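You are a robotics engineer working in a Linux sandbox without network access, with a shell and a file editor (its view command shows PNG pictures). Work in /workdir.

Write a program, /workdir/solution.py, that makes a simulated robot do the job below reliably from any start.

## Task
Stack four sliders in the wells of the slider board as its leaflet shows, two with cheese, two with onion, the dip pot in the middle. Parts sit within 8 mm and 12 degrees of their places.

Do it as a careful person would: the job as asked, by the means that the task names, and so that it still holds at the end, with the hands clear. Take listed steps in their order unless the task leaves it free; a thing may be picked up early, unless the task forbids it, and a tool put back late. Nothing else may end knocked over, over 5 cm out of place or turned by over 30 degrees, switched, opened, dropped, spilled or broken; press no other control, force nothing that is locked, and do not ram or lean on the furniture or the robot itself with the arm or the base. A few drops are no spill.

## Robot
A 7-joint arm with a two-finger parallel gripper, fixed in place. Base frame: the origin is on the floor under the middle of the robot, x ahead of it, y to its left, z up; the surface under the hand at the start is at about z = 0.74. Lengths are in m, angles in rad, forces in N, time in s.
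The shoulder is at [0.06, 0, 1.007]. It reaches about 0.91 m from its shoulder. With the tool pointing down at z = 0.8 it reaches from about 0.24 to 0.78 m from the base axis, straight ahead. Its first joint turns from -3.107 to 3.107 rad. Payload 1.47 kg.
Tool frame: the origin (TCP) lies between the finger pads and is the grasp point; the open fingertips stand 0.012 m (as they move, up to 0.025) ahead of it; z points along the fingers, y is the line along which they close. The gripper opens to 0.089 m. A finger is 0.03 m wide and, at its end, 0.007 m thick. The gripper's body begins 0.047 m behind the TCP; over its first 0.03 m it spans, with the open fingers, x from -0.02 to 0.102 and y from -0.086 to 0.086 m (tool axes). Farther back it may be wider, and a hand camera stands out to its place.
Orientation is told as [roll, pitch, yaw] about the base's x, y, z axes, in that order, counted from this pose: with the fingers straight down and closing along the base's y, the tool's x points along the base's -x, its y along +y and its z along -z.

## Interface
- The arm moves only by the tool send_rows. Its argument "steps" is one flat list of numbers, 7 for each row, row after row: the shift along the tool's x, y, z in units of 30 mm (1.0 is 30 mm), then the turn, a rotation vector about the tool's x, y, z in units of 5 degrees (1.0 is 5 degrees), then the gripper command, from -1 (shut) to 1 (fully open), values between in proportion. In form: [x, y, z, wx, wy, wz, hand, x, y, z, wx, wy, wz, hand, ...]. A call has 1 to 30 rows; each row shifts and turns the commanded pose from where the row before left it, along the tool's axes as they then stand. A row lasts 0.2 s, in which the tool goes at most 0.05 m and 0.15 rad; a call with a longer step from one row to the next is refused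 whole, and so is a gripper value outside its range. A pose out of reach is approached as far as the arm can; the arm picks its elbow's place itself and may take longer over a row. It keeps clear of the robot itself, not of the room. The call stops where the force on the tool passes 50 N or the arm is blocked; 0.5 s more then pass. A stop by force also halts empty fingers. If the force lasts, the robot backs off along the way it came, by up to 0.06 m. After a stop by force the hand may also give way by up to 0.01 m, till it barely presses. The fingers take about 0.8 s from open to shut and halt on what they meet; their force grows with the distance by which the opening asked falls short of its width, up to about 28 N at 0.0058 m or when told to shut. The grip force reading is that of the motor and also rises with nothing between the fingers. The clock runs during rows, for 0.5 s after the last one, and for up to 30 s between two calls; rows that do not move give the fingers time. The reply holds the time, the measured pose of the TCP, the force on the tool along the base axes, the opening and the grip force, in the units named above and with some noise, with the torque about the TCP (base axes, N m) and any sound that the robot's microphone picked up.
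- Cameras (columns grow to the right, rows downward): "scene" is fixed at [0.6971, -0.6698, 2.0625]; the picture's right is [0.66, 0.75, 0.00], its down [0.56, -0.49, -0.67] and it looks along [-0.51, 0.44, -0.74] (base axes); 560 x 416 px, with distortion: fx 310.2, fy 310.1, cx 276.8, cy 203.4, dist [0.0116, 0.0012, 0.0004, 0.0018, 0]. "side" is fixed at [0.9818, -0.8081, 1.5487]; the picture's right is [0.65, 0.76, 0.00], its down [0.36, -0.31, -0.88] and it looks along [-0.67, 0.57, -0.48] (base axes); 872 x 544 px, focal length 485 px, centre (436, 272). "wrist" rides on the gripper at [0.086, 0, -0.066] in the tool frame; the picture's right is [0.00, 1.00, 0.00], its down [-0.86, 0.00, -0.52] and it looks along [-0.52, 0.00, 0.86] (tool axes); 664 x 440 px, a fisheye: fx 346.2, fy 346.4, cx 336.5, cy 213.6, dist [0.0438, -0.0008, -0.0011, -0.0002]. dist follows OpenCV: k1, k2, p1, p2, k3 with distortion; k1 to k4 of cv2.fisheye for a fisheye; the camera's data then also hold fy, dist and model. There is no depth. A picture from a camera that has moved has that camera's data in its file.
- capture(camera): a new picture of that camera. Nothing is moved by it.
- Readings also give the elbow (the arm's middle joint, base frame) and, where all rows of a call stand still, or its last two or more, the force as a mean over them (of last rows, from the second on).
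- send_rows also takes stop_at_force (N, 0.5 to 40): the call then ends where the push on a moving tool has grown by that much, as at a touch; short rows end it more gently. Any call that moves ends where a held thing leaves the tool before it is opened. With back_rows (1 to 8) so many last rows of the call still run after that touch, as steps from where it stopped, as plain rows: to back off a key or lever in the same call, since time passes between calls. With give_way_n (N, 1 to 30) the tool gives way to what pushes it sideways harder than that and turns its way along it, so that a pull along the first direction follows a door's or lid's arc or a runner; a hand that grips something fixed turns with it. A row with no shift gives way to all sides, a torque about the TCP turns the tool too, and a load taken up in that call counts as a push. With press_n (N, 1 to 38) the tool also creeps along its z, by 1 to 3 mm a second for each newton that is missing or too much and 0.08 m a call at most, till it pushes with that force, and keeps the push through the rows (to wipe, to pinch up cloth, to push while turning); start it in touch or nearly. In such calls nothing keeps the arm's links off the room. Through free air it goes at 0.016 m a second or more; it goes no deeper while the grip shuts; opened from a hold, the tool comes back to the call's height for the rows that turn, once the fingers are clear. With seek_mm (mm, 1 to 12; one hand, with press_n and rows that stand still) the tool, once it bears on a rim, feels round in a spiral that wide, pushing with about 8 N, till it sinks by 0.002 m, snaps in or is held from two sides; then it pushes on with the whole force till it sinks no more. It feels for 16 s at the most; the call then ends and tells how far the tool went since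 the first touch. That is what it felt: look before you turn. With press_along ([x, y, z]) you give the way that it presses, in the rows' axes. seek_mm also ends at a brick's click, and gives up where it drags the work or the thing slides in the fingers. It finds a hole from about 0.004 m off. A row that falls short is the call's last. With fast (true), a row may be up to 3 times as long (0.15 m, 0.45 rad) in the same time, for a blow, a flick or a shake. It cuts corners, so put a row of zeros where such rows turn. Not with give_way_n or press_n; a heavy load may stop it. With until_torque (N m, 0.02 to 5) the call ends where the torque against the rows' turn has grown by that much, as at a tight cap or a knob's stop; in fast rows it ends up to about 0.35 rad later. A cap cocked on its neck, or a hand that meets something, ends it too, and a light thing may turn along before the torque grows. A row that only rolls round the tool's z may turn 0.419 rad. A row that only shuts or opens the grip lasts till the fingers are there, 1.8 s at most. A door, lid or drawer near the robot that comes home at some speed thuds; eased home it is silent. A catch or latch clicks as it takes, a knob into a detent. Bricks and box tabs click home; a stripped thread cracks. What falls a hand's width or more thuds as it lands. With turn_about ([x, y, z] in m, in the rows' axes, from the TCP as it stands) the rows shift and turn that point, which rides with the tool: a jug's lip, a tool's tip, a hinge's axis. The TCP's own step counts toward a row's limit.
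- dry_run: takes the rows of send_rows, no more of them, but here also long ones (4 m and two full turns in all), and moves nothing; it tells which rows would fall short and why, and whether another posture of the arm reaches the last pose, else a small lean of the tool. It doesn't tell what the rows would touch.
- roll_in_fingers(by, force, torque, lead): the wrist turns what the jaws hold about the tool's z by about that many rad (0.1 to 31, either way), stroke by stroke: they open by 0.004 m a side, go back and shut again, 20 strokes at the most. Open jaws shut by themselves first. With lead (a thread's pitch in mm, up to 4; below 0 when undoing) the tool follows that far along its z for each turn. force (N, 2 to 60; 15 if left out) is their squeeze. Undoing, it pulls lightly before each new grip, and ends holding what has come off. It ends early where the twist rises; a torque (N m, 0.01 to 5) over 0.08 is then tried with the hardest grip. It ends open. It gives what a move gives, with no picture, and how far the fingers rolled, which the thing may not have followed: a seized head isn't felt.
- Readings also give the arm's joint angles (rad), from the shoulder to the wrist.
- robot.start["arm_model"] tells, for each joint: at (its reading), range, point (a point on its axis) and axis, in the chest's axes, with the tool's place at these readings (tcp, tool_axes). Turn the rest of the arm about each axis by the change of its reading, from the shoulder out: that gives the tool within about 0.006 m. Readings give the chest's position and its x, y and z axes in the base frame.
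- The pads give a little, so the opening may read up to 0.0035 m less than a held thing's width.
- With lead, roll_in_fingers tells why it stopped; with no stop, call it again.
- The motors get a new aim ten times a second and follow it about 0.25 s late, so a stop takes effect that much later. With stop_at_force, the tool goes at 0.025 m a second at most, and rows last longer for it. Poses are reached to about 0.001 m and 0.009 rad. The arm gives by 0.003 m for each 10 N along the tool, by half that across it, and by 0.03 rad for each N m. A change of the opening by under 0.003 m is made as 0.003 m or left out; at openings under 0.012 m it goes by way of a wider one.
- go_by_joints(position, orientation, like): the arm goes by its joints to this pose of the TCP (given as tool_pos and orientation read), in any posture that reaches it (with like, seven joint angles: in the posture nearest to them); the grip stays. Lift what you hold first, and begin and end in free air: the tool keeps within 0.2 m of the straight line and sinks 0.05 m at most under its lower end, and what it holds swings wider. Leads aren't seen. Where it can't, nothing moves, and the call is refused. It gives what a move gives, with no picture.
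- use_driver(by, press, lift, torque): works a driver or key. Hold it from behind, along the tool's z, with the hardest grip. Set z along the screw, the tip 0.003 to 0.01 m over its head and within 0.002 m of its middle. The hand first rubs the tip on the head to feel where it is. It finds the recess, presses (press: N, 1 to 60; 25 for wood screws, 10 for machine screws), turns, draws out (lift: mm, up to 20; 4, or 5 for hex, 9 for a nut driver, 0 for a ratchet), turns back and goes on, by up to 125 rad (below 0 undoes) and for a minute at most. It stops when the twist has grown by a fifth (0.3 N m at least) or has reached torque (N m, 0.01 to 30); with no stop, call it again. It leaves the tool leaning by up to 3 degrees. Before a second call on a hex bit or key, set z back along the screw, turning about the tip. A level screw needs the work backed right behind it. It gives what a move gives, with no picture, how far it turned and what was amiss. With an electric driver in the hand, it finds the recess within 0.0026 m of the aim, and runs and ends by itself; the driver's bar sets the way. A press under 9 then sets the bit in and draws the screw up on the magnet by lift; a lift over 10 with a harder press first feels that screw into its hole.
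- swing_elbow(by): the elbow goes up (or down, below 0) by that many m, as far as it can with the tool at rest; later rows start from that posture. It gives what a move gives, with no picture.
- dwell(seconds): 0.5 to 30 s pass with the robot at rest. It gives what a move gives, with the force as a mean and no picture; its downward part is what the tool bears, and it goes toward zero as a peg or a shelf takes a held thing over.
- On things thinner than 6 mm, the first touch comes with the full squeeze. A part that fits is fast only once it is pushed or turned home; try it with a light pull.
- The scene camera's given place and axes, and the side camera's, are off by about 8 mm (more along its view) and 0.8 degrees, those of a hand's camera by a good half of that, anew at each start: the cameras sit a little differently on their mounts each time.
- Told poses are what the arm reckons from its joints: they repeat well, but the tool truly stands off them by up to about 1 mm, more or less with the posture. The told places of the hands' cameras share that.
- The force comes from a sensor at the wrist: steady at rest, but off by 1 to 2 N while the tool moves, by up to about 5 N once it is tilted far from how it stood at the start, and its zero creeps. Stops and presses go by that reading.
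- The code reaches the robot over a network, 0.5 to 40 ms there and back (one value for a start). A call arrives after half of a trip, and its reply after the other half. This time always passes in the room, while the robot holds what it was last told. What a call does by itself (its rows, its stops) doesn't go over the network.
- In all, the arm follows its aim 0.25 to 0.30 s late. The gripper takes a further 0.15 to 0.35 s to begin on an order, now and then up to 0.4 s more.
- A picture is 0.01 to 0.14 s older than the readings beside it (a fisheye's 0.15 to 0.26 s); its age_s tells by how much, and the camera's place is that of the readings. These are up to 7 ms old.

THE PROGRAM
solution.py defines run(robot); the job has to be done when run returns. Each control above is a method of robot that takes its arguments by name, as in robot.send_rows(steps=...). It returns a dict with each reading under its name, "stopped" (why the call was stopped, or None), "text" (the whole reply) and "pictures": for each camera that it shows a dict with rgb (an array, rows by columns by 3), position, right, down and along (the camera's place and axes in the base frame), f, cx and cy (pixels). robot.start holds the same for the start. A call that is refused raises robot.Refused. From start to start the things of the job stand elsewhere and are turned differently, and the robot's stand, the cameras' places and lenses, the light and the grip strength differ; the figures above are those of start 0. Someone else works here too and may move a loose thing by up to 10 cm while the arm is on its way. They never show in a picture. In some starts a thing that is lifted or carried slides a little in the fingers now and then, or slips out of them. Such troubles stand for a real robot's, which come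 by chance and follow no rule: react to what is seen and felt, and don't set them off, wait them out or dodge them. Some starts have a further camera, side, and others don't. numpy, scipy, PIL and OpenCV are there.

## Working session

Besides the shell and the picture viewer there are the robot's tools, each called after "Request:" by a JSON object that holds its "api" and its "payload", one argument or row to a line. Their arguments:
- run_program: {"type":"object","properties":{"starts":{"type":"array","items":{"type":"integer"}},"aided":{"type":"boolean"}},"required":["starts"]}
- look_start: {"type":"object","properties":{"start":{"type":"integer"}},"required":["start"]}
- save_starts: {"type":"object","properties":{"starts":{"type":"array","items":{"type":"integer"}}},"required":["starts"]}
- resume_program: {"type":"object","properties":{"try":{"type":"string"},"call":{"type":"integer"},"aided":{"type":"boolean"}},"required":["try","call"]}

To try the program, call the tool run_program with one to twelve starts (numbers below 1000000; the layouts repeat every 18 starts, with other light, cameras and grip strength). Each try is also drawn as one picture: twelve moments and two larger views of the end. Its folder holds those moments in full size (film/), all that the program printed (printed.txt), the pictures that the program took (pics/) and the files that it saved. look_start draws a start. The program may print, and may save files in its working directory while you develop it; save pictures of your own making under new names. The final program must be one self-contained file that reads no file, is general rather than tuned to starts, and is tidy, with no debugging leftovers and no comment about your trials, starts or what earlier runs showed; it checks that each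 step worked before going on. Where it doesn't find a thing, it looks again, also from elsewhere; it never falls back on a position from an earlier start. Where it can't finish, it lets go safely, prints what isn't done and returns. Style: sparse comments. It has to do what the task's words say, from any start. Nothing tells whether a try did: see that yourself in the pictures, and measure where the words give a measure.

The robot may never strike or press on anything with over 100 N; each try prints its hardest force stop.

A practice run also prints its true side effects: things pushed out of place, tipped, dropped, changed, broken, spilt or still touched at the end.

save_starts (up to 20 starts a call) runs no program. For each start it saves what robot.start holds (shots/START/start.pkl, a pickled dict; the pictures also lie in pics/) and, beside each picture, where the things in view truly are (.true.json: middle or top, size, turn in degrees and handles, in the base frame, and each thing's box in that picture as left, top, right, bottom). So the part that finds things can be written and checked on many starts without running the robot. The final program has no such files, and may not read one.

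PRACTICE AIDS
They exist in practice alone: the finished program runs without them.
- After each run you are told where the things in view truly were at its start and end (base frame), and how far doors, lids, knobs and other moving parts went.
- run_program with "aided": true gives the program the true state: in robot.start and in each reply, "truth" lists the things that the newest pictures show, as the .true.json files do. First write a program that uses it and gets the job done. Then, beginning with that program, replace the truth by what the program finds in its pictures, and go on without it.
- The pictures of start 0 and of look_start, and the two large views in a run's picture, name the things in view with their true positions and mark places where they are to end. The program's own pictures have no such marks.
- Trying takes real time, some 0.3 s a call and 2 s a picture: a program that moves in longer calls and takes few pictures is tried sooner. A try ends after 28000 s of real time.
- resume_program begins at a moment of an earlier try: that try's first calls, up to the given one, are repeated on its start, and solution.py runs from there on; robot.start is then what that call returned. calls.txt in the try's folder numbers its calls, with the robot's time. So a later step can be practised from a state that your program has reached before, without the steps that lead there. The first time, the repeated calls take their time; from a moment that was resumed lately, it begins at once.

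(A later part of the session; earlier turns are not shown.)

```bash
cd /workdir && wc -l src/*.py dev.py && cat build.sh && cat src/a_vision.py
```

```text
  114 src/a_vision.py
  185 src/b_fit.py
  132 src/c_find.py
  134 src/d_arm.py
  434 src/e_job.py
   65 dev.py
 1064 total
#!/bin/bash
cd /workdir; cat src/?_*.py > solution.py; [ "$1" = final ] || cat dev.py >> solution.py; python -c "import ast;ast.parse(open('solution.py').read())" && wc -l solution.py
import copy
from collections import Counter

import cv2
import numpy as np
from scipy.spatial.transform import Rotation

TABLE = 0.74
MM = 0.001


def turn(vector):
    return cv2.Rodrigues(np.asarray(vector, float))[0]


def about_z(angle):
    return turn([0, 0, angle])


def unit(angle):
    return np.stack([np.cos(angle), np.sin(angle), 0 * np.asarray(angle)], -1)


def wrap(angle, period=2 * np.pi):
    return (angle + period / 2) % period - period / 2


def yaw_of(rotation):
    return np.arctan2(rotation[1, 0] - rotation[0, 1], rotation[0, 0] + rotation[1, 1])


def tip_length(opening):
    """How far the fingertips stand ahead of the TCP."""
    return np.sqrt(0.055 ** 2 - (opening / 2 - 0.0089) ** 2) - 0.0297


class Eye:
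    """The wrist camera: its mount on the tool and its colour cast."""

    def __init__(self, picture, position, rotation):
        axes = np.array([picture['right'], picture['down'], picture['along']]).T
        self.place = rotation.T @ (picture['position'] - position)
        self.axes = Rotation.from_matrix(rotation.T @ axes).as_matrix()
        self.error = np.zeros(6)


class View:
    """A picture as brightness, redness and yellowness, with the table's grey at (1, 0, 0)."""

    def __init__(self, picture, eye=None, position=None, rotation=None, opening=None, cast=None):
        self.picture, self.eye, self.position, self.rotation = picture, eye, position, rotation
        rgb = np.asarray(picture['rgb'], np.float32)
        grey = cv2.blur(rgb, (5, 5))[::3, ::3].reshape(-1, 3) + 1
        grey = grey[(grey.max(1) < 240) & (grey.min(1) > 50) & (grey.min(1) > 0.75 * grey.max(1))]
        grey = grey if len(grey) > 200 else np.full((1, 3), 130.0)
        self.cast = np.median(grey / grey[:, 1:2], 0) if cast is None else cast
        r, g, b = np.moveaxis(rgb / (self.cast * np.median(grey[:, 1])).astype(np.float32), -1, 0)
        self.image = cv2.GaussianBlur(np.dstack([(r + g + b) / 3, r - g, g - b]), (0, 0), 0.8)
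        self.free = np.ones(rgb.shape[:2], np.uint8)
        self.free[:3] = self.free[-3:] = self.free[:, :3] = self.free[:, -3:] = 0
        if eye is not None:
            self.mask_fingers(opening)

    def camera(self):
        if self.eye is None:
            p = self.picture
            return np.array(p['position']), np.array([p['right'], p['down'], p['along']]).T
        eye = self.eye
        return (self.position + self.rotation @ (eye.place + eye.error[:3]),
                self.rotation @ turn(eye.error[3:]) @ eye.axes)

    def project(self, points):
        place, axes = self.camera()
        p = self.picture
        x, y, z = np.moveaxis((points - place) @ axes, -1, 0)
        r = np.hypot(x, y) + 1e-9
        a = np.arctan2(r, z)
        if self.eye is None:
            a = np.tan(np.minimum(a, 1.4))
        else:
            a = a * np.polyval([*p['dist'][3::-1], 1], np.minimum(a, 1.5) ** 2)
        return np.stack([p['cx'] + p['f'] * a * x / r, p['cy'] + p.get('fy', p['f']) * a * y / r], -1)

    def mask_fingers(self, opening):
        tip, half = tip_length(opening), opening / 2
        for side in (-1, 1):
            for ys, zs in (((0, 0.012), (tip - 0.01, tip + 0.002)), ((0, 0.019), (tip - 0.05, tip - 0.008)),
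                           ((-0.004, 0.034), (tip - 0.07, tip - 0.04)), ((0.01, 0.06), (-0.06, -0.04))):
                box = [[x, side * (half + y), z] for x in (-0.017, 0.017) for y in ys for z in zs]
                self.mask(self.position + np.array(box) @ self.rotation.T)

    def mask(self, points):
        cv2.fillConvexPoly(self.free, cv2.convexHull(np.round(self.project(points)).astype(np.int32)), 0)

    def without(self, things):
        view = copy.copy(self)
        view.free = self.free.copy()
        for thing in things:
            view.mask(thing.world(thing.outline(self, whole=True)[0] * [1.08, 1.08, 1]))
        return view

    def read(self, pixels):
        """The colours at these pixels, and whether they can be seen."""
        flat = np.float32(pixels).reshape(-1, pixels.shape[-2], 2)
        colours = cv2.remap(self.image, flat, None, cv2.INTER_LINEAR, borderMode=cv2.BORDER_REPLICATE)
        seen = cv2.remap(self.free, flat, None, cv2.INTER_NEAREST)
        return colours.reshape(*pixels.shape[:-1], 3), seen.reshape(pixels.shape[:-1]) > 0

    def plan(self, centre, half, z, step):
        """The picture as seen from above on a level plane: points, colours, seen."""
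        ticks = np.arange(-half, half + step / 2, step)
        x, y = np.meshgrid(centre[0] + ticks, centre[1] + ticks)
        points = np.dstack([x, y, np.full_like(x, z)])
        return (points, *self.read(self.project(points)))
```

```bash
cd /workdir && cat src/b_fit.py src/c_find.py
```

```text
# Shapes are (radius, height) profiles in mm; for squares the radius is half the side.
SHAPES = {
    'board': [(90, 17)],
    'pot': [(16.5, 0), (18, 30)],
    'base': [(25, 0), (27.3, 4), (27.9, 11), (27.3, 16)],
    'patty': [(26, 0), (27.5, 3), (27.8, 11), (25.9, 14)],
    'cheese': [(21.7, 0), (21.8, 5)],
    'onion': [(24.3, 0), (24.7, 7)],
    'top': [(27, 0), (28.1, 3), (28.1, 7), (27.5, 11.5), (25, 16), (20.5, 19.7), (14.5, 22.6), (7, 24.4), (1, 25)],
}
SQUARE = ('board', 'cheese')
# Edges within the outline: radius, height, and how the colour changes outward.
RINGS = {
    'pot': [(14.7, 30, (1, 0, 0)), (17.9, 30, (-1, 0, 0))],
    'base': [(25.8, 16, (-0.7, 0.7, 0))],
    'onion': [(22.75, 7, (-1, 0, 0))],
    'cheese': [(21.8, 5, (0, 0, -1))],
}
WEIGHTS = np.array([0.5, 1, 1], np.float32)


class Thing:
    """A thing's pose: x, y, z of its foot, its lean about x and y, and its yaw."""

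    def __init__(self, kind, foot, yaw=0.0):
        self.kind, self.pose = kind, np.array([*foot, 0, 0, yaw], float)
        self.profile = np.array(SHAPES[kind]) * MM
        self.radius, self.height = self.profile.max(0)
        self.support = 0.0

    def copy(self):
        other = Thing(self.kind, self.foot)
        other.pose, other.support = self.pose.copy(), self.support
        return other

    @property
    def foot(self):
        return self.pose[:3]

    @property
    def top(self):
        return self.foot + [0, 0, self.height]

    @property
    def lean(self):
        return np.hypot(*self.pose[3:5])

    @property
    def rotation(self):
        return turn([*self.pose[3:5], 0]) @ about_z(self.pose[5])

    def moved(self, rotation, pivot, goal):
        """The thing once it is turned about the pivot, and the pivot is taken to the goal."""
        other, rotated = self.copy(), rotation @ self.rotation
        yaw = yaw_of(rotated)
        lean = Rotation.from_matrix(rotated @ about_z(-yaw)).as_rotvec()
        other.pose[:] = *(goal + rotation @ (self.foot - pivot)), *lean[:2], yaw
        return other

    def world(self, points):
        return self.foot + np.asarray(points) @ self.rotation.T

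    def distance(self, points):
        """How far points lie outside the thing, as seen from above."""
        local = (np.asarray(points) - self.foot) @ about_z(self.pose[5])[:, :2]
        if self.kind not in SQUARE:
            return np.linalg.norm(local, axis=-1) - self.radius
        beyond = abs(local) - self.radius
        return np.linalg.norm(np.maximum(beyond, 0), axis=-1) + np.minimum(beyond.max(-1), 0)

    def coincides(self, other):
        apart = other.foot - self.foot
        return self.kind == other.kind and np.hypot(*apart[:2]) < 0.02 and abs(apart[2]) < max(0.6 * self.height, 0.006)

    def outline(self, view, whole=False):
        """Points of the visible edges in the thing's frame, their outward ways and colour changes."""
        camera = (view.camera()[0] - self.foot) @ self.rotation
        if self.kind in SQUARE:
            count = 24 if self.kind == 'board' else 14
            out = np.repeat(unit(np.arange(4) * np.pi / 2), count, 0)
            slide = np.cross([0, 0, 1], out) * np.tile(np.linspace(-0.9, 0.9, count), 4)[:, None] * self.radius
        else:
            out = unit(np.arange(60) * np.pi / 30)
            slide = 0 * out
        radii, heights = self.profile.T
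        reach = (radii - (out @ camera)[:, None]) / np.maximum(camera[2] - heights, 0.01)
        radii, heights = self.profile[reach.argmax(1)].T
        points = [out * radii[:, None] + slide + np.outer(heights, [0, 0, 1])]
        changes = [0 * out]
        for radius, height, change in RINGS.get(self.kind, []):
            points.append((out * radius + [0, 0, height]) * MM + slide)
            changes.append(0 * out + change)
        if self.kind == 'pot' and not whole:
            points, changes = points[1:], changes[1:]
        return np.vstack(points), np.vstack([out] * len(points)), np.vstack(changes)


def edge_strength(view, pixels, normals, changes):
    outer, seen_outer = view.read(pixels + normals)
    inner, seen_inner = view.read(pixels - normals)
    step = outer - inner
    strength = np.where(changes.any(-1), np.maximum((step * changes).sum(-1), 0) * 0.5,
                        np.linalg.norm(step * WEIGHTS, axis=-1))
    return strength, 0.3 + (outer[..., 0] + inner[..., 0]) * 0.35, seen_outer & seen_inner


def edge_lines(thing, view):
    points, out, changes = thing.outline(view)
    pixels = view.project(thing.world(points))
    along = view.project(thing.world(points + np.cross([0, 0, MM], out))) - pixels
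    normals = along[:, ::-1] * [-1, 1] / np.linalg.norm(along, axis=1, keepdims=True)
    return points, pixels, normals, changes


def find_edges(thing, view, width):
    """The edge nearest to each outline point, within so many pixels."""
    points, pixels, normals, changes = edge_lines(thing, view)
    offsets = np.arange(-width, width + 0.1, 0.5)
    strength, light, seen = edge_strength(view, pixels[:, None] + offsets[:, None] * normals[:, None],
                                          normals[:, None], changes[:, None])
    strength /= light.mean(1, keepdims=True)
    left, middle, right = strength[:, :-2], strength[:, 1:-1], strength[:, 2:]
    peaks = (middle >= left) & (middle > right)
    best = (peaks * middle * np.exp(-(offsets[1:-1] / width) ** 2)).argmax(1)
    rows = np.arange(len(best))
    left, middle, right = left[rows, best], middle[rows, best], right[rows, best]
    offset = offsets[1:-1][best] + 0.25 * (left - right) / np.minimum(left - 2 * middle + right, -1e-9)
    seen = seen.all(1)
    weight = (seen & peaks[rows, best]) * np.clip((middle - 0.02) / 0.05, 0, 1)
    offset = np.where(weight > 0, offset, 0)
    return points, pixels + offset[:, None] * normals, normals, weight, seen


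def adjust(things, views, spread, eye=None, widths=(5, 3, 2.5)):
    """Fit the poses, and with an eye its mount too, to the edges; spread is how far each may stray."""
    states = [thing.pose for thing in things] + ([eye.error] if eye else [])
    spread = np.concatenate([np.ravel(spread), [0.01] * 3 + [0.012] * 3 if eye else []])
    prior = np.concatenate(states)
    free = np.flatnonzero(spread)

    def put(values):
        for state, part in zip(states, values.reshape(-1, 6)):
            state[:] = part

    def misses():
        return [((view.project(thing.world(points)) - pixels) * normals).sum(1)
                for thing, view, (points, pixels, normals, _, _) in pairs]

    for width in widths:
        pairs = [(thing, view, find_edges(thing, view, width)) for thing in things for view in views]
        weight = np.concatenate([edges[3] for _, _, edges in pairs])
        values, miss, slopes = np.concatenate(states), np.concatenate(misses()), []
        for index in free:
            put(values + 1e-5 * (np.arange(len(values)) == index))
            slopes.append((np.concatenate(misses()) - miss) / 1e-5 * spread[index])
        slopes, strayed, step = np.array(slopes).T, (values - prior)[free] / spread[free], np.zeros(len(free))
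        for scale in (width / 2, width / 3, 0.7, 0.7):
            weighted = slopes.T * weight * 0.3 / (1 + ((miss + slopes @ step) / scale) ** 2)
            step = -np.linalg.solve(weighted @ slopes + np.eye(len(free)), weighted @ miss + strayed)
        values[free] += step * spread[free]
        put(values)
    for thing in things:
        marks = [(edges[3] * np.exp(-(miss / 2) ** 2), edges[4])
                 for (other, _, edges), miss in zip(pairs, misses()) if other is thing]
        hits, seen = np.concatenate(marks, 1)
        thing.support = hits.sum() / max(seen.sum(), (0.15 if thing.kind == 'board' else 0.5) * len(seen) / len(views))


def slide_onto(thing, view, reach, turns=(0,), axes=((1, 0, 0), (0, 1, 0))):
    """Shift the thing along these axes to where its outline lies best on edges."""
    ticks = np.linspace(-reach, reach, 2 * min(int(reach / (0.8 * MM)), 15) + 1)
    shifts = np.stack(np.meshgrid(*[ticks] * len(axes)), -1).reshape(-1, len(axes)) @ np.array(axes)
    start, best = thing.pose.copy(), (-1, None)
    for angle in turns:
        thing.pose[5] = start[5] + angle
        points, _, normals, changes = edge_lines(thing, view)
        pixels = view.project(thing.world(points) + shifts[:, None])
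        strength, light, seen = edge_strength(view, pixels, normals, changes)
        scores = np.where(seen, strength / (strength + 0.1 * light), 0.15).mean(1)
        if scores.max() > best[0]:
            best = scores.max(), thing.pose + [*shifts[scores.argmax()], 0, 0, 0]
    thing.pose[:] = best[1]
    return best[0]


# Hue in degrees, saturation and brightness, each from and to.
COLOURS = {
    'board': ((17, 37), (0.2, 0.65), (0.3, 1.1)),
    'pot': ((-15, 14), (0.4, 9), (0.08, 1.1)),
    'base': ((52, 120), (0.14, 0.45), (0.5, 9)),
    'patty': ((8, 34), (0.13, 0.6), (0.1, 0.68)),
    'cheese': ((53, 90), (0.44, 1.2), (0.3, 9)),
    'onion': ((-75, 5), (0.04, 0.5), (0.45, 9)),
    'top': ((32, 52), (0.48, 1.0), (0.28, 1.4)),
}


def coloured(colours, kind, lenient=False):
    light, red, yellow = np.moveaxis(colours, -1, 0)
    values = np.degrees(np.arctan2(yellow, red)), np.hypot(red, yellow) / np.maximum(light, 0.05), light
    ranges = np.array(COLOURS[kind])
    if lenient:
        ranges = ranges * [[1, 1], [0.85, 1.25], [0.5, 1.15]] + [[-4, 4], [0, 0], [0, 0]]
    return np.all([(low <= value) & (value <= high) for value, (low, high) in zip(values, ranges)], 0)


def face(thing, view, lenient=False):
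    """Which shares of the thing's upper face can be seen, and have its colour."""
    x, y = np.meshgrid(*[np.linspace(-0.7, 0.7, 28) * thing.radius * (0.8 if thing.kind == 'pot' else 1)] * 2)
    height = thing.height * (0.85 if thing.kind in ('top', 'pot') else 1)
    colours, seen = view.read(view.project(thing.world(np.dstack([x, y, 0 * x + height]))))
    right = coloured(cv2.blur(colours, (5, 5)), thing.kind, lenient)
    return seen.mean(), (right & seen).sum() / max(seen.sum(), 1)


def mean_under(kernel, image, seen):
    kernel = np.float32(kernel / kernel.sum())
    share = cv2.filter2D(np.float32(seen), -1, kernel, borderType=cv2.BORDER_CONSTANT)
    total = cv2.filter2D(np.float32(image * seen[..., None]), -1, kernel, borderType=cv2.BORDER_CONSTANT)
    return total / np.maximum(share, 0.05)[..., None], share


def spot_board(view):
    """The best brown square of the board's size within the arm's reach, or None."""
    step, best = 0.005, (0.4, None)
    board = Thing('board', [0, 0, TABLE])
    points, colours, seen = view.plan([0, 0], 0.9, TABLE + board.height, step)
    wood = np.float32(coloured(colours, 'board') & seen)
    x, y = np.meshgrid(*[np.arange(-31, 32) * step] * 2)
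    for yaw in np.radians(np.arange(0, 90, 5)):
        size = np.maximum(abs(x * np.cos(yaw) + y * np.sin(yaw)), abs(y * np.cos(yaw) - x * np.sin(yaw)))
        inside, around = size < board.radius, (size > board.radius) & (size < board.radius + 0.02)
        scores = cv2.filter2D(wood, -1, np.float32(inside / inside.sum() - around / around.sum()))
        if scores.max() > best[0]:
            best = scores.max(), Thing('board', [*points.reshape(-1, 3)[scores.argmax(), :2], TABLE], yaw)
    return best[1]


def spot_parts(view, kinds):
    """Blots of a part's colour and size that stand out from their ground: kind and a point on the line of sight."""
    step = 0.002
    points, colours, seen = view.plan(view.camera()[0], 0.34, TABLE + 0.017, step)
    smooth = cv2.GaussianBlur(colours, (0, 0), 1.2)
    distance = np.hypot(*np.meshgrid(*[np.arange(-22, 23) * step] * 2))
    for kind in kinds:
        radius = Thing(kind, [0, 0, 0]).radius * (0.85 if kind == 'pot' else 1)
        layers = np.dstack([colours, coloured(smooth, kind)])
        inner, share = mean_under(distance < 0.85 * radius, layers, seen)
        outer, _ = mean_under(abs(distance / radius - 1.3) < 0.15, layers, seen)
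        contrast = np.linalg.norm((inner - outer)[..., :3] * WEIGHTS, axis=-1)
        apart = inner[..., 3] - outer[..., 3] > 0.4
        if kind == 'patty':
            apart |= inner[..., 0] < 0.75 * outer[..., 0]
        scores = np.float32((share > 0.8) * (inner[..., 3] > 0.55) * inner[..., 3] * contrast)
        for point in points[apart & (scores > 0.04) & (scores == cv2.dilate(scores, np.ones((15, 15))))]:
            yield kind, point


def freedom(kind, across, height, lean=0.0):
    return [across, across, height, lean, lean, 0.15 * (kind in SQUARE)]


def is_there(thing, views, expected=False):
    """Whether edges and colour bear the thing out; less is asked of one that is expected there."""
    seen, right = np.array([face(thing, view, expected) for view in views]).T
    enough = 0.6 if thing.kind == 'board' else 0.47 if expected else 0.62
    return thing.support > enough and seen @ right > 0.55 * max(seen.sum(), 0.1)


def follow(thing, view, reach, height=0.003, lean=0.0):
    """The thing as this view shows it, if it is within reach of where it is expected."""
    thing = thing.copy()
    slide_onto(thing, view, reach, np.radians([-10, -5, 0, 5, 10]) if thing.kind == 'cheese' else [0])
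    adjust([thing], [view], freedom(thing.kind, 0.003, height, lean))
    return thing if is_there(thing, [view], expected=True) else None


def settle_pose(thing, views, height, widths=(5, 3, 2.5)):
    """Fit a part to several views; it is taken to lie level unless it clearly leans."""
    leaning = thing.copy()
    adjust([leaning], views, freedom(thing.kind, 0.005, height, 0.15), widths=(8, 6, *widths))
    thing.pose[3:5] = 0
    adjust([thing], views, freedom(thing.kind, 0.005, height), widths=widths)
    return leaning if leaning.lean > 0.08 and leaning.support > thing.support + 0.06 else thing


def find_parts(views, kinds, board):
    found = []
    blots = [(view, *blot) for view in views for blot in spot_parts(view, kinds)]
    for view, kind, point in sorted(blots, key=lambda blot: np.linalg.norm(blot[2] - blot[0].camera()[0])):
        camera, guesses = view.camera()[0], []
        pixel = view.project(point)
        if any(other.kind == kind and np.linalg.norm(view.project(other.top) - pixel) < 15 for other in found):
            continue
        for level in (0.004, 0.015, 0.028, 0.042, 0.055) if board.distance(point) < 0.05 else (0.004, 0.015):
            thing = Thing(kind, [0, 0, TABLE + level])
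            share = (camera[2] - thing.foot[2] - 0.7 * thing.height) / (camera[2] - point[2])
            thing.foot[:2] = (camera + share * (point - camera))[:2]
            score = slide_onto(thing, view, 0.009, np.radians(np.arange(0, 90, 7.5)) if kind == 'cheese' else [0])
            if score > 0.4 and face(thing, view)[1] > 0.5:
                guesses.append((score, thing))
        fits = []
        for _, thing in sorted(guesses, key=lambda guess: -guess[0])[:3]:
            showing = [other for other in views if face(thing, other)[0] > 0.8
                       and np.linalg.norm((other.camera()[0] - thing.foot)[:2]) < 0.3]
            showing = sorted(showing, key=lambda other: np.linalg.norm(other.camera()[0] - thing.foot))[:3]
            if showing:
                thing = settle_pose(thing, showing, 0.008, (6, 4, 3, 2.5))
                if is_there(thing, showing) and thing.foot[2] > TABLE - 0.006:
                    fits.append(thing)
        if fits:
            thing = max(fits, key=lambda fit: fit.support)
            if not any(thing.coincides(other) for other in found):
                found.append(thing)
    return found
```

```bash
cd /workdir && cat src/d_arm.py dev.py
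```

```text
SHOULDER = np.array([0.06, 0, 1.007])
FLIP = np.diag([1.0, -1, -1])
UP = np.array([0, 0, 1.0])
WIDEST = 0.0887
TRAVEL = TABLE + 0.14


class Setback(Exception):
    pass


def azimuth(point):
    return np.arctan2(point[1] - SHOULDER[1], point[0] - SHOULDER[0])


def facing(heading, tilt):
    """The tool with its camera toward the heading and its fingers leaning that way by tilt."""
    return about_z(heading) @ FLIP @ turn([0, tilt, 0])


def twist_of(position, rotation):
    return wrap(yaw_of(rotation @ FLIP) - azimuth(position))


def within_reach(position, rotation):
    wrist = position - 0.247 * rotation[:, 2] - SHOULDER
    along = wrist @ rotation[:, 2]
    return np.hypot(along, np.sqrt(wrist @ wrist - along ** 2) - 0.076) < 0.635


class Arm:
    def __init__(self, robot):
        self.robot, self.hand = robot, 1.0
        self.note(robot.start)
        self.aim, self.aim_axes = self.position, self.rotation

    def note(self, reply):
        self.position = np.array(reply['tool_pos'], float)
        self.rotation = Rotation.from_euler('xyz', reply['orientation']).as_matrix() @ np.diag([-1.0, 1, -1])
        self.width, self.squeeze = reply['grip_width'], reply['gripper_force']
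        self.orientation, self.joints = reply['orientation'], reply['joint angles']
        return reply.get('stopped')

    def send(self, rows, **options):
        for first in range(0, len(rows), 30):
            steps = [float(value) for row in rows[first:first + 30] for value in row]
            try:
                stopped = self.note(self.robot.send_rows(steps=steps, **options))
            except self.robot.Refused as refusal:
                return str(refusal)
            if stopped:
                return stopped

    def wait(self, seconds=0.5):
        self.note(self.robot.dwell(seconds=seconds))

    def move(self, position, rotation=None, step=0.04, touch=None):
        """Go straight to a pose, never turning the wrist through its end stop. Tells why it stopped, if so."""
        rotation = self.aim_axes if rotation is None else rotation
        shift = position - self.aim
        spin = (wrap(azimuth(position) - azimuth(self.aim))
                + twist_of(position, rotation) - twist_of(self.aim, self.aim_axes))
        rest = Rotation.from_matrix(about_z(-spin) @ rotation @ self.aim_axes.T).as_rotvec()
        count = int(max(np.linalg.norm(shift) / step, (abs(spin) + np.linalg.norm(rest)) / 0.135)) + 1
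        rows, axes = [], self.aim_axes
        for share in np.arange(1, count + 1) / count:
            following = about_z(spin * share) @ turn(rest * share) @ self.aim_axes
            angles = Rotation.from_matrix(axes.T @ following).as_rotvec()
            rows.append([*axes.T @ shift / count / 0.03, *np.degrees(angles) / 5, self.hand])
            axes = following
        stopped = self.send(rows, **({'stop_at_force': touch} if touch else {}))
        # The joints move in steps, so a reading tells only roughly where the arm now aims.
        trust = 1 if stopped or np.linalg.norm(self.position - position) > 0.004 else 0.5
        self.aim = position + trust * (self.position - position)
        self.aim_axes = turn(trust * Rotation.from_matrix(self.rotation @ rotation.T).as_rotvec()) @ rotation
        return stopped

    def go(self, position, rotation=None, **options):
        stopped = self.move(position, rotation, **options)
        if stopped or np.linalg.norm(self.position - position) > 0.008:
            raise Setback(f'the arm was held up ({stopped})')

    def rise(self, height=TRAVEL):
        if self.position[2] < height - 0.005:
            self.go(np.array([*self.position[:2], height]), step=0.025)

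    def unwind(self):
        """With the upper arm upright, the first and third joints drift apart; set them back in free air."""
        heading = azimuth(self.position)
        self.go(SHOULDER + 0.4 * unit(heading), facing(heading, 0))
        like = [float(heading), 0, 0, self.joints[3], 0, self.joints[5], 0]
        try:
            self.note(self.robot.go_by_joints(position=self.position.tolist(), orientation=self.orientation, like=like))
        except self.robot.Refused:
            return
        self.aim, self.aim_axes = self.position, self.rotation

    def travel(self, position, rotation):
        """Take the empty hand over the things on the table, and round the robot's own column."""
        self.rise()
        if abs(self.joints[2]) > 0.7:
            self.unwind()
        while abs(wrap(azimuth(position) - azimuth(self.position))) > 1.2:
            swing = about_z(0.8 * np.sign(wrap(azimuth(position) - azimuth(self.position))))
            self.go(SHOULDER + swing @ (self.position - SHOULDER), swing @ self.rotation)
        self.go(np.array([*position[:2], max(position[2], TRAVEL)]), rotation)

    def open_to(self, width):
        self.hand = min(2 * width / WIDEST - 1, 1)

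    def release(self, width):
        self.open_to(width)
        self.send([[0] * 6 + [self.hand]])
        for _ in range(6):
            self.wait()
            if self.width > min(width, WIDEST) - 0.003:
                return
        raise Setback('the fingers did not open')

    def close(self, width):
        """Close gently and wait till the grip is steady."""
        hands = np.linspace(self.hand, 2 * width / WIDEST - 1, 5)[1:]
        self.hand = hands[-1]
        self.send([[0] * 6 + [hand] for hand in hands])
        steady = 0
        for _ in range(14):
            width, squeeze = self.width, self.squeeze
            self.wait()
            calm = abs(self.width - width) < 0.0007 and abs(self.squeeze - squeeze) < 2 and self.squeeze < 8
            steady = steady + 1 if calm else 0
            if steady >= (2 if self.squeeze > 1.5 else 4):
                return


import pickle as _pk, time as _tm, traceback as _tb, builtins as _bi
_LOG = open('trace.txt', 'w'); _VIEWS = []; _ST = {'truth': None, 'time': 0, 'n': 0}
_K = {'dip pot': 'pot', 'bun base': 'base', 'grilled patty': 'patty', 'cheese square': 'cheese', 'onion slice': 'onion', 'bun top': 'top', 'slider board': 'board'}
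def _log(*a): _bi.print('%6.1f' % _ST['time'], *a, file=_LOG); _LOG.flush()
def print(*a): _log('PRINT', *a); _bi.print(str(a[0])[:90], *a[1:])
def _cmp(t):
    if t is None: return 'None'
    s = '%s %s lean %.1f sup %.2f' % (t.kind, np.round(t.foot * 1000, 1).tolist(), np.degrees(t.lean), t.support)
    T = [x for x in _ST['truth'] or [] if _K.get(x['name']) == t.kind]
    if T:
        x = min(T, key=lambda x: np.linalg.norm(x['centre'] - t.foot)); d = (t.world([0, 0, t.height / 2]) - x['centre']) * 1000
        s += ' ERR %s tilt %s' % (np.round(d, 1).tolist(), x['tilt'])
        if t.kind in SQUARE: s += ' dyaw %.1f' % np.degrees(wrap(t.pose[5] - np.radians(x['yaw']), np.pi / 2))
    return s
_note = Arm.note
def note(self, r):
    out = _note(self, r); _ST['time'] = r['time']; _ST['n'] += 1
    if r.get('truth'): _ST['truth'] = r['truth']
    _log('   .', _ST['n'], r['tool_pos'], r['orientation'], 'F', r['contact_force'], 'w', r['grip_width'], r['gripper_force'], 'q', ' '.join('%.1f' % q for q in r['joint angles']), (out or '')[:70]); return out
Arm.note = note
_unw = Arm.unwind
def _unwind(self): _log('UNWIND', self.joints); _unw(self)
Arm.unwind = _unwind
_look = Job.look
def look(self):
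    v = _look(self); _ST['n'] += 1
    _VIEWS.append(dict(pic={k: x for k, x in v.picture.items() if k != 'rgb'}, p=v.position, R=v.rotation, w=self.arm.width, truth=_ST['truth'], eye=(self.eye.place, self.eye.axes, self.eye.error.copy()), cast=self.cast,
                       board=self.board and self.board.pose.copy(), levels=dict(self.levels), held=self.held and (self.held[0].kind, self.in_hand().pose), loose=[(t.kind, t.pose.copy()) for t in self.loose]))
    _log('PIC', len(_VIEWS) - 1); return v
Job.look = look
def _wrapf(name):
    f = globals()[name]
    def g(*a, **k):
        r = f(*a, **k)
        if name == 'follow' or _ST.get('pick'): _log(name, _cmp(r) if r else 'None ' + _cmp(a[0]))
        return r
    globals()[name] = g
_wrapf('follow'); _wrapf('settle_pose')
def _wrapm(name, before=None, after=None):
    f = getattr(Job, name)
    def g(self, *a, **k):
        if before: before(self, *a)
        try: r = f(self, *a, **k)
        finally:
            if name == 'pick': _ST['pick'] = False
        if after: after(self, r, *a)
        return r
    setattr(Job, name, g)
_wrapm('pick', lambda s, p, seat: (_ST.update(pick=True), _log('PICK', _cmp(p))), lambda s, r, *a: _log('GRIPPED', s.arm.width, s.arm.squeeze))
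_wrapm('plan_grip', None, lambda s, r, p, seat: _log('PLAN twist %.0f tilt %.0f gap %.1f' % (np.degrees(twist_of(p.foot, r)), np.degrees(np.arcsin(r[2, 0])), 1000 * s.finger_gap(p, yaw_of(r @ FLIP)))))
_wrapm('measure_hold', lambda s, v: _log('HOLD0', _cmp(s.in_hand())), lambda s, r, v: _log('HOLD1', _cmp(s.in_hand())))
_wrapm('let_go', lambda s: _log('LETGO', _cmp(s.in_hand())))
_wrapm('place', lambda s, w: _log('PLACE', w, _cmp(s.seat(w, s.levels[w]))), lambda s, r, w: _log('PLACED', w, _cmp(s.seat(w, s.levels[w] - 1))))
_wrapm('prepare', None, lambda s, r: _log('CALIB', _cmp(s.board), np.round(s.eye.error * 1000, 1)))
_wrapm('find_board', None, lambda s, r, *a: _log('BOARD', _cmp(s.board), np.round(s.eye.error * 1000, 1)))
_wrapm('take_stock', None, lambda s, r, v: [_log('STOCK', _cmp(t)) for t in s.loose])
_wrapm('sits', None, lambda s, r, w, l, v: r or _log('NOTSIT', w, l))
_run = run
def run(robot):
    t0 = _tm.process_time()
    try: _run(robot)
    except Exception: _log(_tb.format_exc()); raise
    finally: _log('CPU', _tm.process_time() - t0); _pk.dump(_VIEWS, open('views.pkl', 'wb'))
```

```bash
cd /workdir && cat src/e_job.py
```

```text
ORDER = ('pot', 'base', 'patty', 'onion', 'cheese', 'top')
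NAMES = dict(pot='dip pot', base='bun base', patty='patty', onion='onion', cheese='cheese', top='bun top')
# Wells count (away from the robot, to the left) from the middle of the board.
RECIPE = {
    (0, 0): ('pot',),
    (1, 1): ('base', 'patty', 'onion', 'top'),
    (1, -1): ('base', 'patty', 'onion', 'top'),
    (-1, 1): ('base', 'patty', 'cheese', 'top'),
    (-1, -1): ('base', 'patty', 'cheese', 'top'),
}
WELL_PITCH, WELL_FLOOR = 0.052, 0.012
# The opening to ask for, the opening that it gives on the part, and the fingertips' height over its foot.
GRIPS = {
    'pot': (0.0322, 0.035, 0.012),
    'base': (0.053, 0.0548, 0.006),
    'patty': (0.0525, 0.0544, 0.003),
    'onion': (0.046, 0.0477, -0.0015),
    'cheese': (0.042, 0.0437, -0.001),
    'top': (0.053, 0.0548, 0.002),
}
PLAY = 0.014
# Where to look for parts, in the board's frame.
NEARBY = [(0.05, -0.24), (0.07, 0), (0.05, 0.22), (-0.16, 0.22), (-0.18, 0), (-0.16, -0.24)]
FARTHER = [(-0.2, -0.42), (-0.05, -0.36), (0.12, -0.36), (0.16, -0.12), (0.16, 0.12), (0.12, 0.34),
           (-0.05, 0.32), (-0.2, 0.36), (-0.22, 0.12), (-0.05, 0.1), (-0.05, -0.12), (-0.22, -0.14)]
HAND_CORNERS = np.array([[0.105, 0.03, -0.047], [0.105, -0.03, -0.047], [0.02, 0.086, -0.047], [0.02, -0.086, -0.047]])


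class Job:
    def __init__(self, robot):
        self.robot, self.arm = robot, Arm(robot)
        self.eye = Eye(robot.start['pictures']['wrist'], self.arm.position, self.arm.rotation)
        self.cast = self.board = self.held = self.origin = None
        self.levels = dict.fromkeys(RECIPE, 0)
        self.loose, self.blocked, self.tries = [], [], Counter()

    def look(self):
        self.arm.wait()
        picture = self.robot.capture(camera='wrist')['pictures']['wrist']
        return View(picture, self.eye, self.arm.position, self.arm.rotation, self.arm.width, self.cast)

    def look_at(self, point, distance, twist=0.0):
        heading = azimuth(point)
        tilt = np.interp(np.hypot(*(point - SHOULDER)[:2]), [0.3, 0.55], [0, 0.42]) * np.cos(twist)
        for outward in np.arange(0, 0.7, 0.04):
            rotation = turn(-outward * unit(heading + np.pi / 2)) @ facing(heading + twist, tilt)
            position = point - rotation @ (self.eye.place + distance * self.eye.axes[:, 2])
            position[2] = max(position[2], TRAVEL)
            if within_reach(position, rotation):
                break
        else:
            return None
        if np.hypot(*(position - SHOULDER)[:2]) < 0.22:
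            position[:2] = (SHOULDER + 0.22 * unit(heading))[:2]
        self.arm.open_to(WIDEST)
        self.arm.travel(position, rotation)
        return self.look()

    def looks(self, points, distance, twists=(0.0,)):
        views = [self.look_at(point, distance, twist) for point in points for twist in twists]
        return [view for view in views if view]

    def seat(self, well, level):
        height = WELL_FLOOR + sum(Thing(kind, [0, 0, 0]).height for kind in RECIPE[well][:level])
        foot = self.board.world([*np.multiply(well, WELL_PITCH), height])
        return Thing(RECIPE[well][level], foot, self.board.pose[5])

    def placed(self):
        return [self.seat(well, level) for well in RECIPE for level in range(self.levels[well])]

    def missing(self):
        return [(kind, well) for kind in ORDER for well in RECIPE if kind in RECIPE[well][self.levels[well]:]]

    def find_board(self, eye=None):
        """Find the board, first where the room's camera suggests. Gives the views that it was fitted to."""
        hint = spot_board(View(self.robot.capture(camera='scene')['pictures']['scene']))
        points = [thing.foot for thing in (hint, self.board) if thing]
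        points += [[0, 0, TABLE] + 0.55 * unit(azimuth(self.arm.position) + a) for a in (0, -0.7, 0.7, -1.4, 1.4)]
        for point in points:
            view = self.look_at(point, 0.38)
            board = view and spot_board(view)
            if not board:
                continue
            heading = self.board.pose[5] if any(self.levels.values()) else azimuth(board.foot)
            board.pose[5] = heading + wrap(board.pose[5] - heading, np.pi / 2)
            self.board, self.cast = board, view.cast
            views = self.looks([board.top], 0.33) + self.looks([board.top], 0.235, (1.5, 0, -1.5))
            views = [view.without(self.placed()) for view in views]
            if not views:
                continue
            if eye:
                eye.error[:] = 0
            adjust([board], views, freedom('board', 0.02, 0.003), eye, (25, 15, 8, 5, 3, 2.5))
            if is_there(board, views):
                return views
        raise Setback('the board was not found')

    def prepare(self):
        """Calibrate the wrist camera on the board from all sides, and note the loose parts."""
        for _ in range(3):
            views, around = self.find_board(self.eye), self.survey(NEARBY, 0.35)
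            adjust([self.board], views + around, freedom('board', 0.005, 0.003), self.eye, (8, 5, 3, 2.5))
            if self.board.support > 0.75:
                return self.take_stock(around)
        raise Setback('the camera could not be calibrated on the board')

    def view_board(self):
        for attempt in range(3):
            if attempt:
                self.find_board()
            view = self.look_at(self.board.top, 0.25)
            board = view and follow(self.board, view.without(self.placed() + self.loose), 0.002, height=0)
            if board:
                self.board = board
                return view
        raise Setback('the board cannot be seen')

    def board_stays(self, view):
        """Whether each of the board's edges in view still has wood within it and none beyond."""
        view = view.without([*self.placed(), *self.loose, self.in_hand()])
        points, out, _ = self.board.outline(view)
        side_shows = ((view.camera()[0] - self.board.foot) @ self.board.rotation * out).sum(1) > self.board.radius
        bands = np.array([points - 0.004 * out, points + 0.005 * out - np.outer(side_shows, self.board.height * UP)])
        colours, seen = view.read(view.project(self.board.world(bands)))
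        light, red, yellow = np.moveaxis(colours, -1, 0)
        wood = (red > 0.1 * light) & (red > yellow)
        wrong, seen = np.reshape([seen & (wood != [[True], [False]]), seen], (2, 8, -1)).sum(-1)
        return np.all(wrong <= 0.6 * seen + 2)

    def is_real(self, part):
        """Behind the board stands the leaflet, with pictures of the parts."""
        behind = (part.foot - self.board.foot) @ unit(self.board.pose[5]) > 0.13
        return not behind or (part.support > 0.76 and part.foot[2] < TABLE + 0.017)

    def take_stock(self, views):
        kinds = [kind for kind in ORDER if any(kind == other for other, _ in self.missing())]
        taken = self.placed() + [Thing('patty', self.seat(well, 0).foot) for well in RECIPE if not self.levels[well]]
        found = [part for part in find_parts(views, kinds, self.board)
                 if self.is_real(part) and not any(map(part.coincides, taken))]
        self.loose = [part for part in self.loose if not any(map(part.coincides, found))] + found

    def survey(self, spots, distance):
        return self.looks([self.board.world([*spot, 0]) for spot in spots], distance)

    def look_around(self, point):
        points = [[*point[:2], TABLE + 0.02] + side * unit(azimuth(point) + np.pi / 2) for side in (-0.06, 0.06)]
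        self.take_stock(self.looks(points, 0.28))

    def supply(self, kind):
        """The loose parts of a kind; if none is known, look farther and farther."""
        for search in (None, (NEARBY, 0.35), (FARTHER, 0.3), (NEARBY + FARTHER, 0.22)):
            if search:
                self.take_stock(self.survey(*search))
            parts = [part for part in self.loose if part.kind == kind]
            if parts:
                return parts
        raise Setback(f'no {NAMES[kind]} was found')

    def clears_leaflet(self, point, position, rotation):
        """The leaflet leans back behind the board; allow for it standing right behind anything that lies farther."""
        ahead = unit(self.board.pose[5])
        wall = max(0.125, (point - self.board.foot) @ ahead + 0.05)
        corners = position + HAND_CORNERS @ rotation.T - self.board.foot
        return (corners @ ahead - 0.577 * corners[:, 2]).max() < wall - 0.02

    def grip_offset(self, part, rotation):
        """From a part's foot to the TCP: the pads meet it near their lower corner."""
        _, width, height = GRIPS[part.kind]
        tip = tip_length(width)
        offset = -rotation @ [-min(0.006, 0.02 * rotation[2, 0]), 0, tip - 0.004]
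        height = max(height, self.board.foot[2] + 0.0007 - part.foot[2])
        offset[2] = height - (rotation @ [-0.015, 0, tip])[2]
        return offset

    def finger_gap(self, part, heading):
        side = part.radius + PLAY / 2
        spots = np.array([[x, sign * (side + y), z] for x in (-0.015, 0, 0.015) for sign in (-1, 1)
                          for y, z in ((0, 0), (0.008, 0), (0.015, 0.01), (0.03, 0.04))])
        spots = part.foot + [0, 0, GRIPS[part.kind][2]] + spots @ about_z(heading).T
        others = [other for other in (self.board, *self.placed(), *self.loose)
                  if not part.coincides(other) and other.top[2] > part.foot[2] + 0.003]
        return min([np.maximum(other.distance(spots), spots[:, 2] - other.top[2]).min() for other in others] + [1])

    def plan_grip(self, part, seat):
        """The tool's rotation with the most room, the least twist and the least tilt."""
        radial, options = azimuth(part.foot), []
        headings = radial + np.radians(np.arange(-90, 91, 7.5))
        if part.kind == 'cheese':
            headings = radial + wrap(part.pose[5] - radial + np.array([0, np.pi / 2]), np.pi)
        for heading in headings:
            for tilt in np.radians(np.arange(0, 38, 2)):
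                rotation, final = facing(heading, tilt), facing(seat.pose[5], tilt)
                poses = [(thing.foot, thing.foot + self.grip_offset(thing, axes), axes)
                         for thing, axes in ((part, rotation), (seat, final))]
                if all(within_reach(np.array([*position[:2], TRAVEL]), axes) and within_reach(position, axes)
                       and self.clears_leaflet(point, position, axes) for point, position, axes in poses):
                    cost = 0.5 * abs(heading - radial) + 2 * tilt + 400 * max(0.006 - self.finger_gap(part, heading), 0)
                    cost += 8 * abs(part.pose[3:5] @ unit(heading)[:2])
                    cost += sum(1.5 * np.cos(heading - failed) ** 4 for place, failed in self.blocked
                                if np.linalg.norm(place - part.foot) < 0.01)
                    options.append((cost, rotation))
                    break
        if not options:
            raise Setback(f'the {NAMES[part.kind]} is out of reach')
        return min(options, key=lambda option: option[0])[1]

    def holding(self, kind):
        for _ in range(3):
            if self.arm.squeeze > 1 and abs(self.arm.width - GRIPS[kind][1]) < 0.0035:
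                return True
            self.arm.wait()
        return False

    def pick(self, part, seat):
        arm, name = self.arm, NAMES[part.kind]
        rotation = self.plan_grip(part, seat)
        arm.open_to(2 * part.radius + PLAY)
        arm.travel(part.foot + self.grip_offset(part, rotation), rotation)
        views = []
        for reach in (0.015, 0.008):
            views.append(self.look())
            seen = follow(part, views[-1], reach)
            if seen is None:
                raise Setback(f'the {name} is no longer where it was seen')
            part = settle_pose(seen, views, 0.004)
            if part.kind == 'cheese':
                rotation = about_z(wrap(part.pose[5] - yaw_of(rotation @ FLIP), np.pi / 2)) @ rotation
            position = part.foot + self.grip_offset(part, rotation)
            above = position + UP * (part.height + 0.008 - GRIPS[part.kind][2])
            if len(views) == 1:
                self.blocked.append((part.foot, yaw_of(rotation @ FLIP)))
                arm.go(above, rotation, step=0.005, touch=4)
        if np.linalg.norm(arm.position - above) > 0.0015:
            arm.go(above, rotation)
        if arm.move(position, rotation, step=0.003, touch=3.5) and arm.position[2] > position[2] + 0.003:
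            raise Setback(f'the fingers met something beside the {name}')
        arm.close(GRIPS[part.kind][0])
        if not self.holding(part.kind):
            raise Setback(f'the {name} was not gripped')
        self.blocked.pop()
        self.origin = arm.position, arm.rotation
        self.keep(part)

    def keep(self, part):
        self.held = part, self.arm.position, self.arm.rotation

    def in_hand(self, position=None, rotation=None):
        """The held part's pose with the tool as it stands, or at another pose."""
        part, pivot, axes = self.held
        if position is None:
            position, rotation = self.arm.position, self.arm.rotation
        return part.moved(rotation @ axes.T, pivot, position)

    def bring(self, foot, rotation, **options):
        """Take the held part's foot to a point. Tells whether a touch stopped it."""
        part = self.held[0]
        for _ in range(3):
            position = foot - self.in_hand(np.zeros(3), rotation).foot
            stopped = self.arm.move(position, rotation, **options)
            if not self.holding(part.kind):
                raise Setback(f'the {NAMES[part.kind]} slipped out of the fingers')
            if not stopped and np.linalg.norm(self.arm.position - position) < 0.008:
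                return False
            if stopped and options.get('touch') and 'left the tool' not in stopped:
                return True
            if 'left the tool' not in (stopped or ''):
                break
        raise Setback(f'the arm was held up ({stopped})')

    def upright(self, seat):
        """The tool's rotation that holds the part level and square with the board."""
        part = self.in_hand()
        rotation = self.arm.rotation
        if part.lean > 0.04:
            rotation = turn([*-part.pose[3:5], 0]) @ rotation
        spin = seat.pose[5] - yaw_of(rotation @ FLIP)
        if part.kind == 'cheese':
            spin += wrap(seat.pose[5] - part.pose[5] - spin, np.pi / 2)
        return about_z(spin) @ rotation

    def carry(self, goal, rotation):
        part = self.in_hand()
        path = np.linspace(part.foot, goal, 30)
        below = [other.top[2] for other in (self.board, *self.placed(), *self.loose)
                 if other.distance(path).min() < 0.06]
        height = max(part.foot[2], goal[2], *below) + 0.016 + part.radius * part.lean
        self.bring(np.array([*part.foot[:2], height]), self.arm.rotation, step=0.015)
        self.bring(np.array([*goal[:2], height]), rotation, step=0.025)

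    def measure_hold(self, view):
        """See whether the part sits as it was gripped, or has slid along or across the fingers."""
        guesses = []
        for axis, doubt in ((None, 0), (2, 0.08), (0, 0.18)):
            part = self.in_hand()
            if axis is not None:
                slide_onto(part, view, 0.01, axes=[self.arm.rotation[:, axis]])
            adjust([part], [view], freedom(part.kind, 0.001, 0.001), widths=(4, 3, 2.5))
            guesses.append((part.support - doubt, part))
        best = max(guesses, key=lambda guess: guess[0])[1]
        if best.support > 0.4:
            self.keep(best)

    def place(self, well):
        level = self.levels[well]
        seat = self.seat(well, level)
        name = NAMES[seat.kind]
        self.carry(seat.foot, self.upright(seat))
        self.bring(seat.foot + 0.014 * UP, self.arm.rotation, step=0.004, touch=3)
        for nudge in ((0, 0), (0, 0), (1, 0), (-1, 0), (0, 1), (0, -1)):
            view = self.look()
            self.measure_hold(view)
            if self.tries[well, level] < 4 and not self.board_stays(view):
                raise Setback('the board is no longer where it was seen')
            foot, rotation = seat.foot + seat.rotation[:, :2] @ nudge * 0.0015, self.upright(seat)
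            self.bring(foot + 0.0075 * UP, rotation, step=0.003, touch=3)
            if not self.bring(foot - 0.012 * UP, rotation, step=0.001, touch=2.5):
                raise Setback(f'nothing was felt under the {name}')
            if level > 0 or self.in_hand().foot[2] < foot[2] + 0.003:
                break
            self.bring(self.in_hand().foot + 0.008 * UP, rotation, step=0.004)
        else:
            raise Setback(f'the {name} does not go into its well')
        if self.in_hand().foot[2] > foot[2] + 0.008:
            raise Setback(f'something lies where the {name} belongs')
        self.let_go()
        self.levels[well] += 1

    def let_go(self):
        self.arm.release(2 * self.held[0].radius + PLAY)
        self.held = None
        self.arm.rise()

    def make_safe(self):
        """Put back what is held and lift the hand. Tells where to look for the part."""
        arm = self.arm
        if self.held and self.holding(self.held[0].kind):
            try:
                foot = self.in_hand(*self.origin).foot
                self.carry(foot, self.origin[1])
            except Setback:
                pass
            arm.move(arm.position - UP * (self.in_hand().foot[2] - TABLE + 0.005), step=0.002, touch=2.5)
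            self.let_go()
        elif arm.squeeze > 0.8:
            arm.release(arm.width + 0.01)
        self.held = None
        point = arm.position + 0.02 * arm.rotation[:, 2]
        arm.rise()
        return point

    def sits(self, well, level, view):
        seat = self.seat(well, level)
        part = follow(seat, view, 0.01, height=0.001, lean=0.03)
        slack = 1 if self.tries[well, level] < 3 else 1.4
        return (part and np.linalg.norm(part.foot - seat.foot) < 0.0045 * slack and part.lean < 0.11 * slack
                and abs(part.pose[5] - seat.pose[5]) < 0.11 * slack)

    def covered(self, seat):
        return any(part.foot[2] > seat.top[2] - 0.6 * seat.height and seat.distance(part.foot) < 0.8 * part.radius
                   for part in self.loose)

    def inspect(self):
        """Check the board and the uppermost part in each well; what is out of place counts as loose again."""
        view = self.view_board()
        for well, level in self.levels.items():
            fallen = [part for part in self.loose if level < len(RECIPE[well]) and self.seat(well, level).coincides(part)]
            if fallen and self.sits(well, level, view):
                self.loose.remove(fallen[0])
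                self.levels[well] += 1
            elif level and not self.covered(seat := self.seat(well, level - 1)):
                if self.sits(well, level - 1, view) or any(
                        self.sits(well, level - 1, other) for other in self.looks([seat.top], 0.22, (0, 1.0))):
                    continue
                self.levels[well] -= 1
                self.look_around(seat.top)
                if self.covered(seat) and not any(map(seat.coincides, self.loose)):
                    self.levels[well] += 1

    def choose(self):
        """The next well and its part: a part that has strayed onto the board, else the well farthest from any."""
        kind = self.missing()[0][0]
        parts = self.supply(kind)
        strays = [part for part in parts if self.board.distance(part.foot) < 0.015]
        parts, choices = strays or parts, []
        for well in [well for other, well in self.missing() if other == kind]:
            gaps = [np.hypot(*(part.foot - self.seat(well, self.levels[well]).foot)[:2]) for part in parts]
            choices.append((min(gaps), well, parts[np.argmin(gaps)]))
        choices.sort(key=lambda choice: choice[0])
        return choices[0 if strays else -1][1:]

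    def recover(self):
        for last in (False, False, True):
            try:
                self.look_around(self.make_safe())
                return self.inspect()
            except Setback:
                if last:
                    raise

    def work(self):
        self.prepare()
        while self.missing():
            well, part = self.choose()
            self.tries[well, self.levels[well]] += 1
            if self.tries[well, self.levels[well]] > 10:
                raise Setback(f'the {NAMES[part.kind]} could not be placed')
            self.loose.remove(part)
            try:
                self.pick(part, self.seat(well, self.levels[well]))
                self.place(well)
                self.inspect()
            except Setback as setback:
                print(f'Trying again: {setback}.')
                self.recover()


def run(robot):
    job = Job(robot)
    try:
        job.work()
        job.arm.rise(TRAVEL + 0.06)
    except Setback as setback:
        print(f'Stopping: {setback}.')
        try:
            job.make_safe()
        except Setback as further:
            print(f'The hand may not be clear: {further}.')
    missing = Counter(NAMES[kind] for kind, _ in job.missing())
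    if missing:
        print('Not done:', ', '.join(f'{count} x {name}' for name, count in missing.items()))
    else:
        print('Done: four sliders and the dip pot are on the board.')
```

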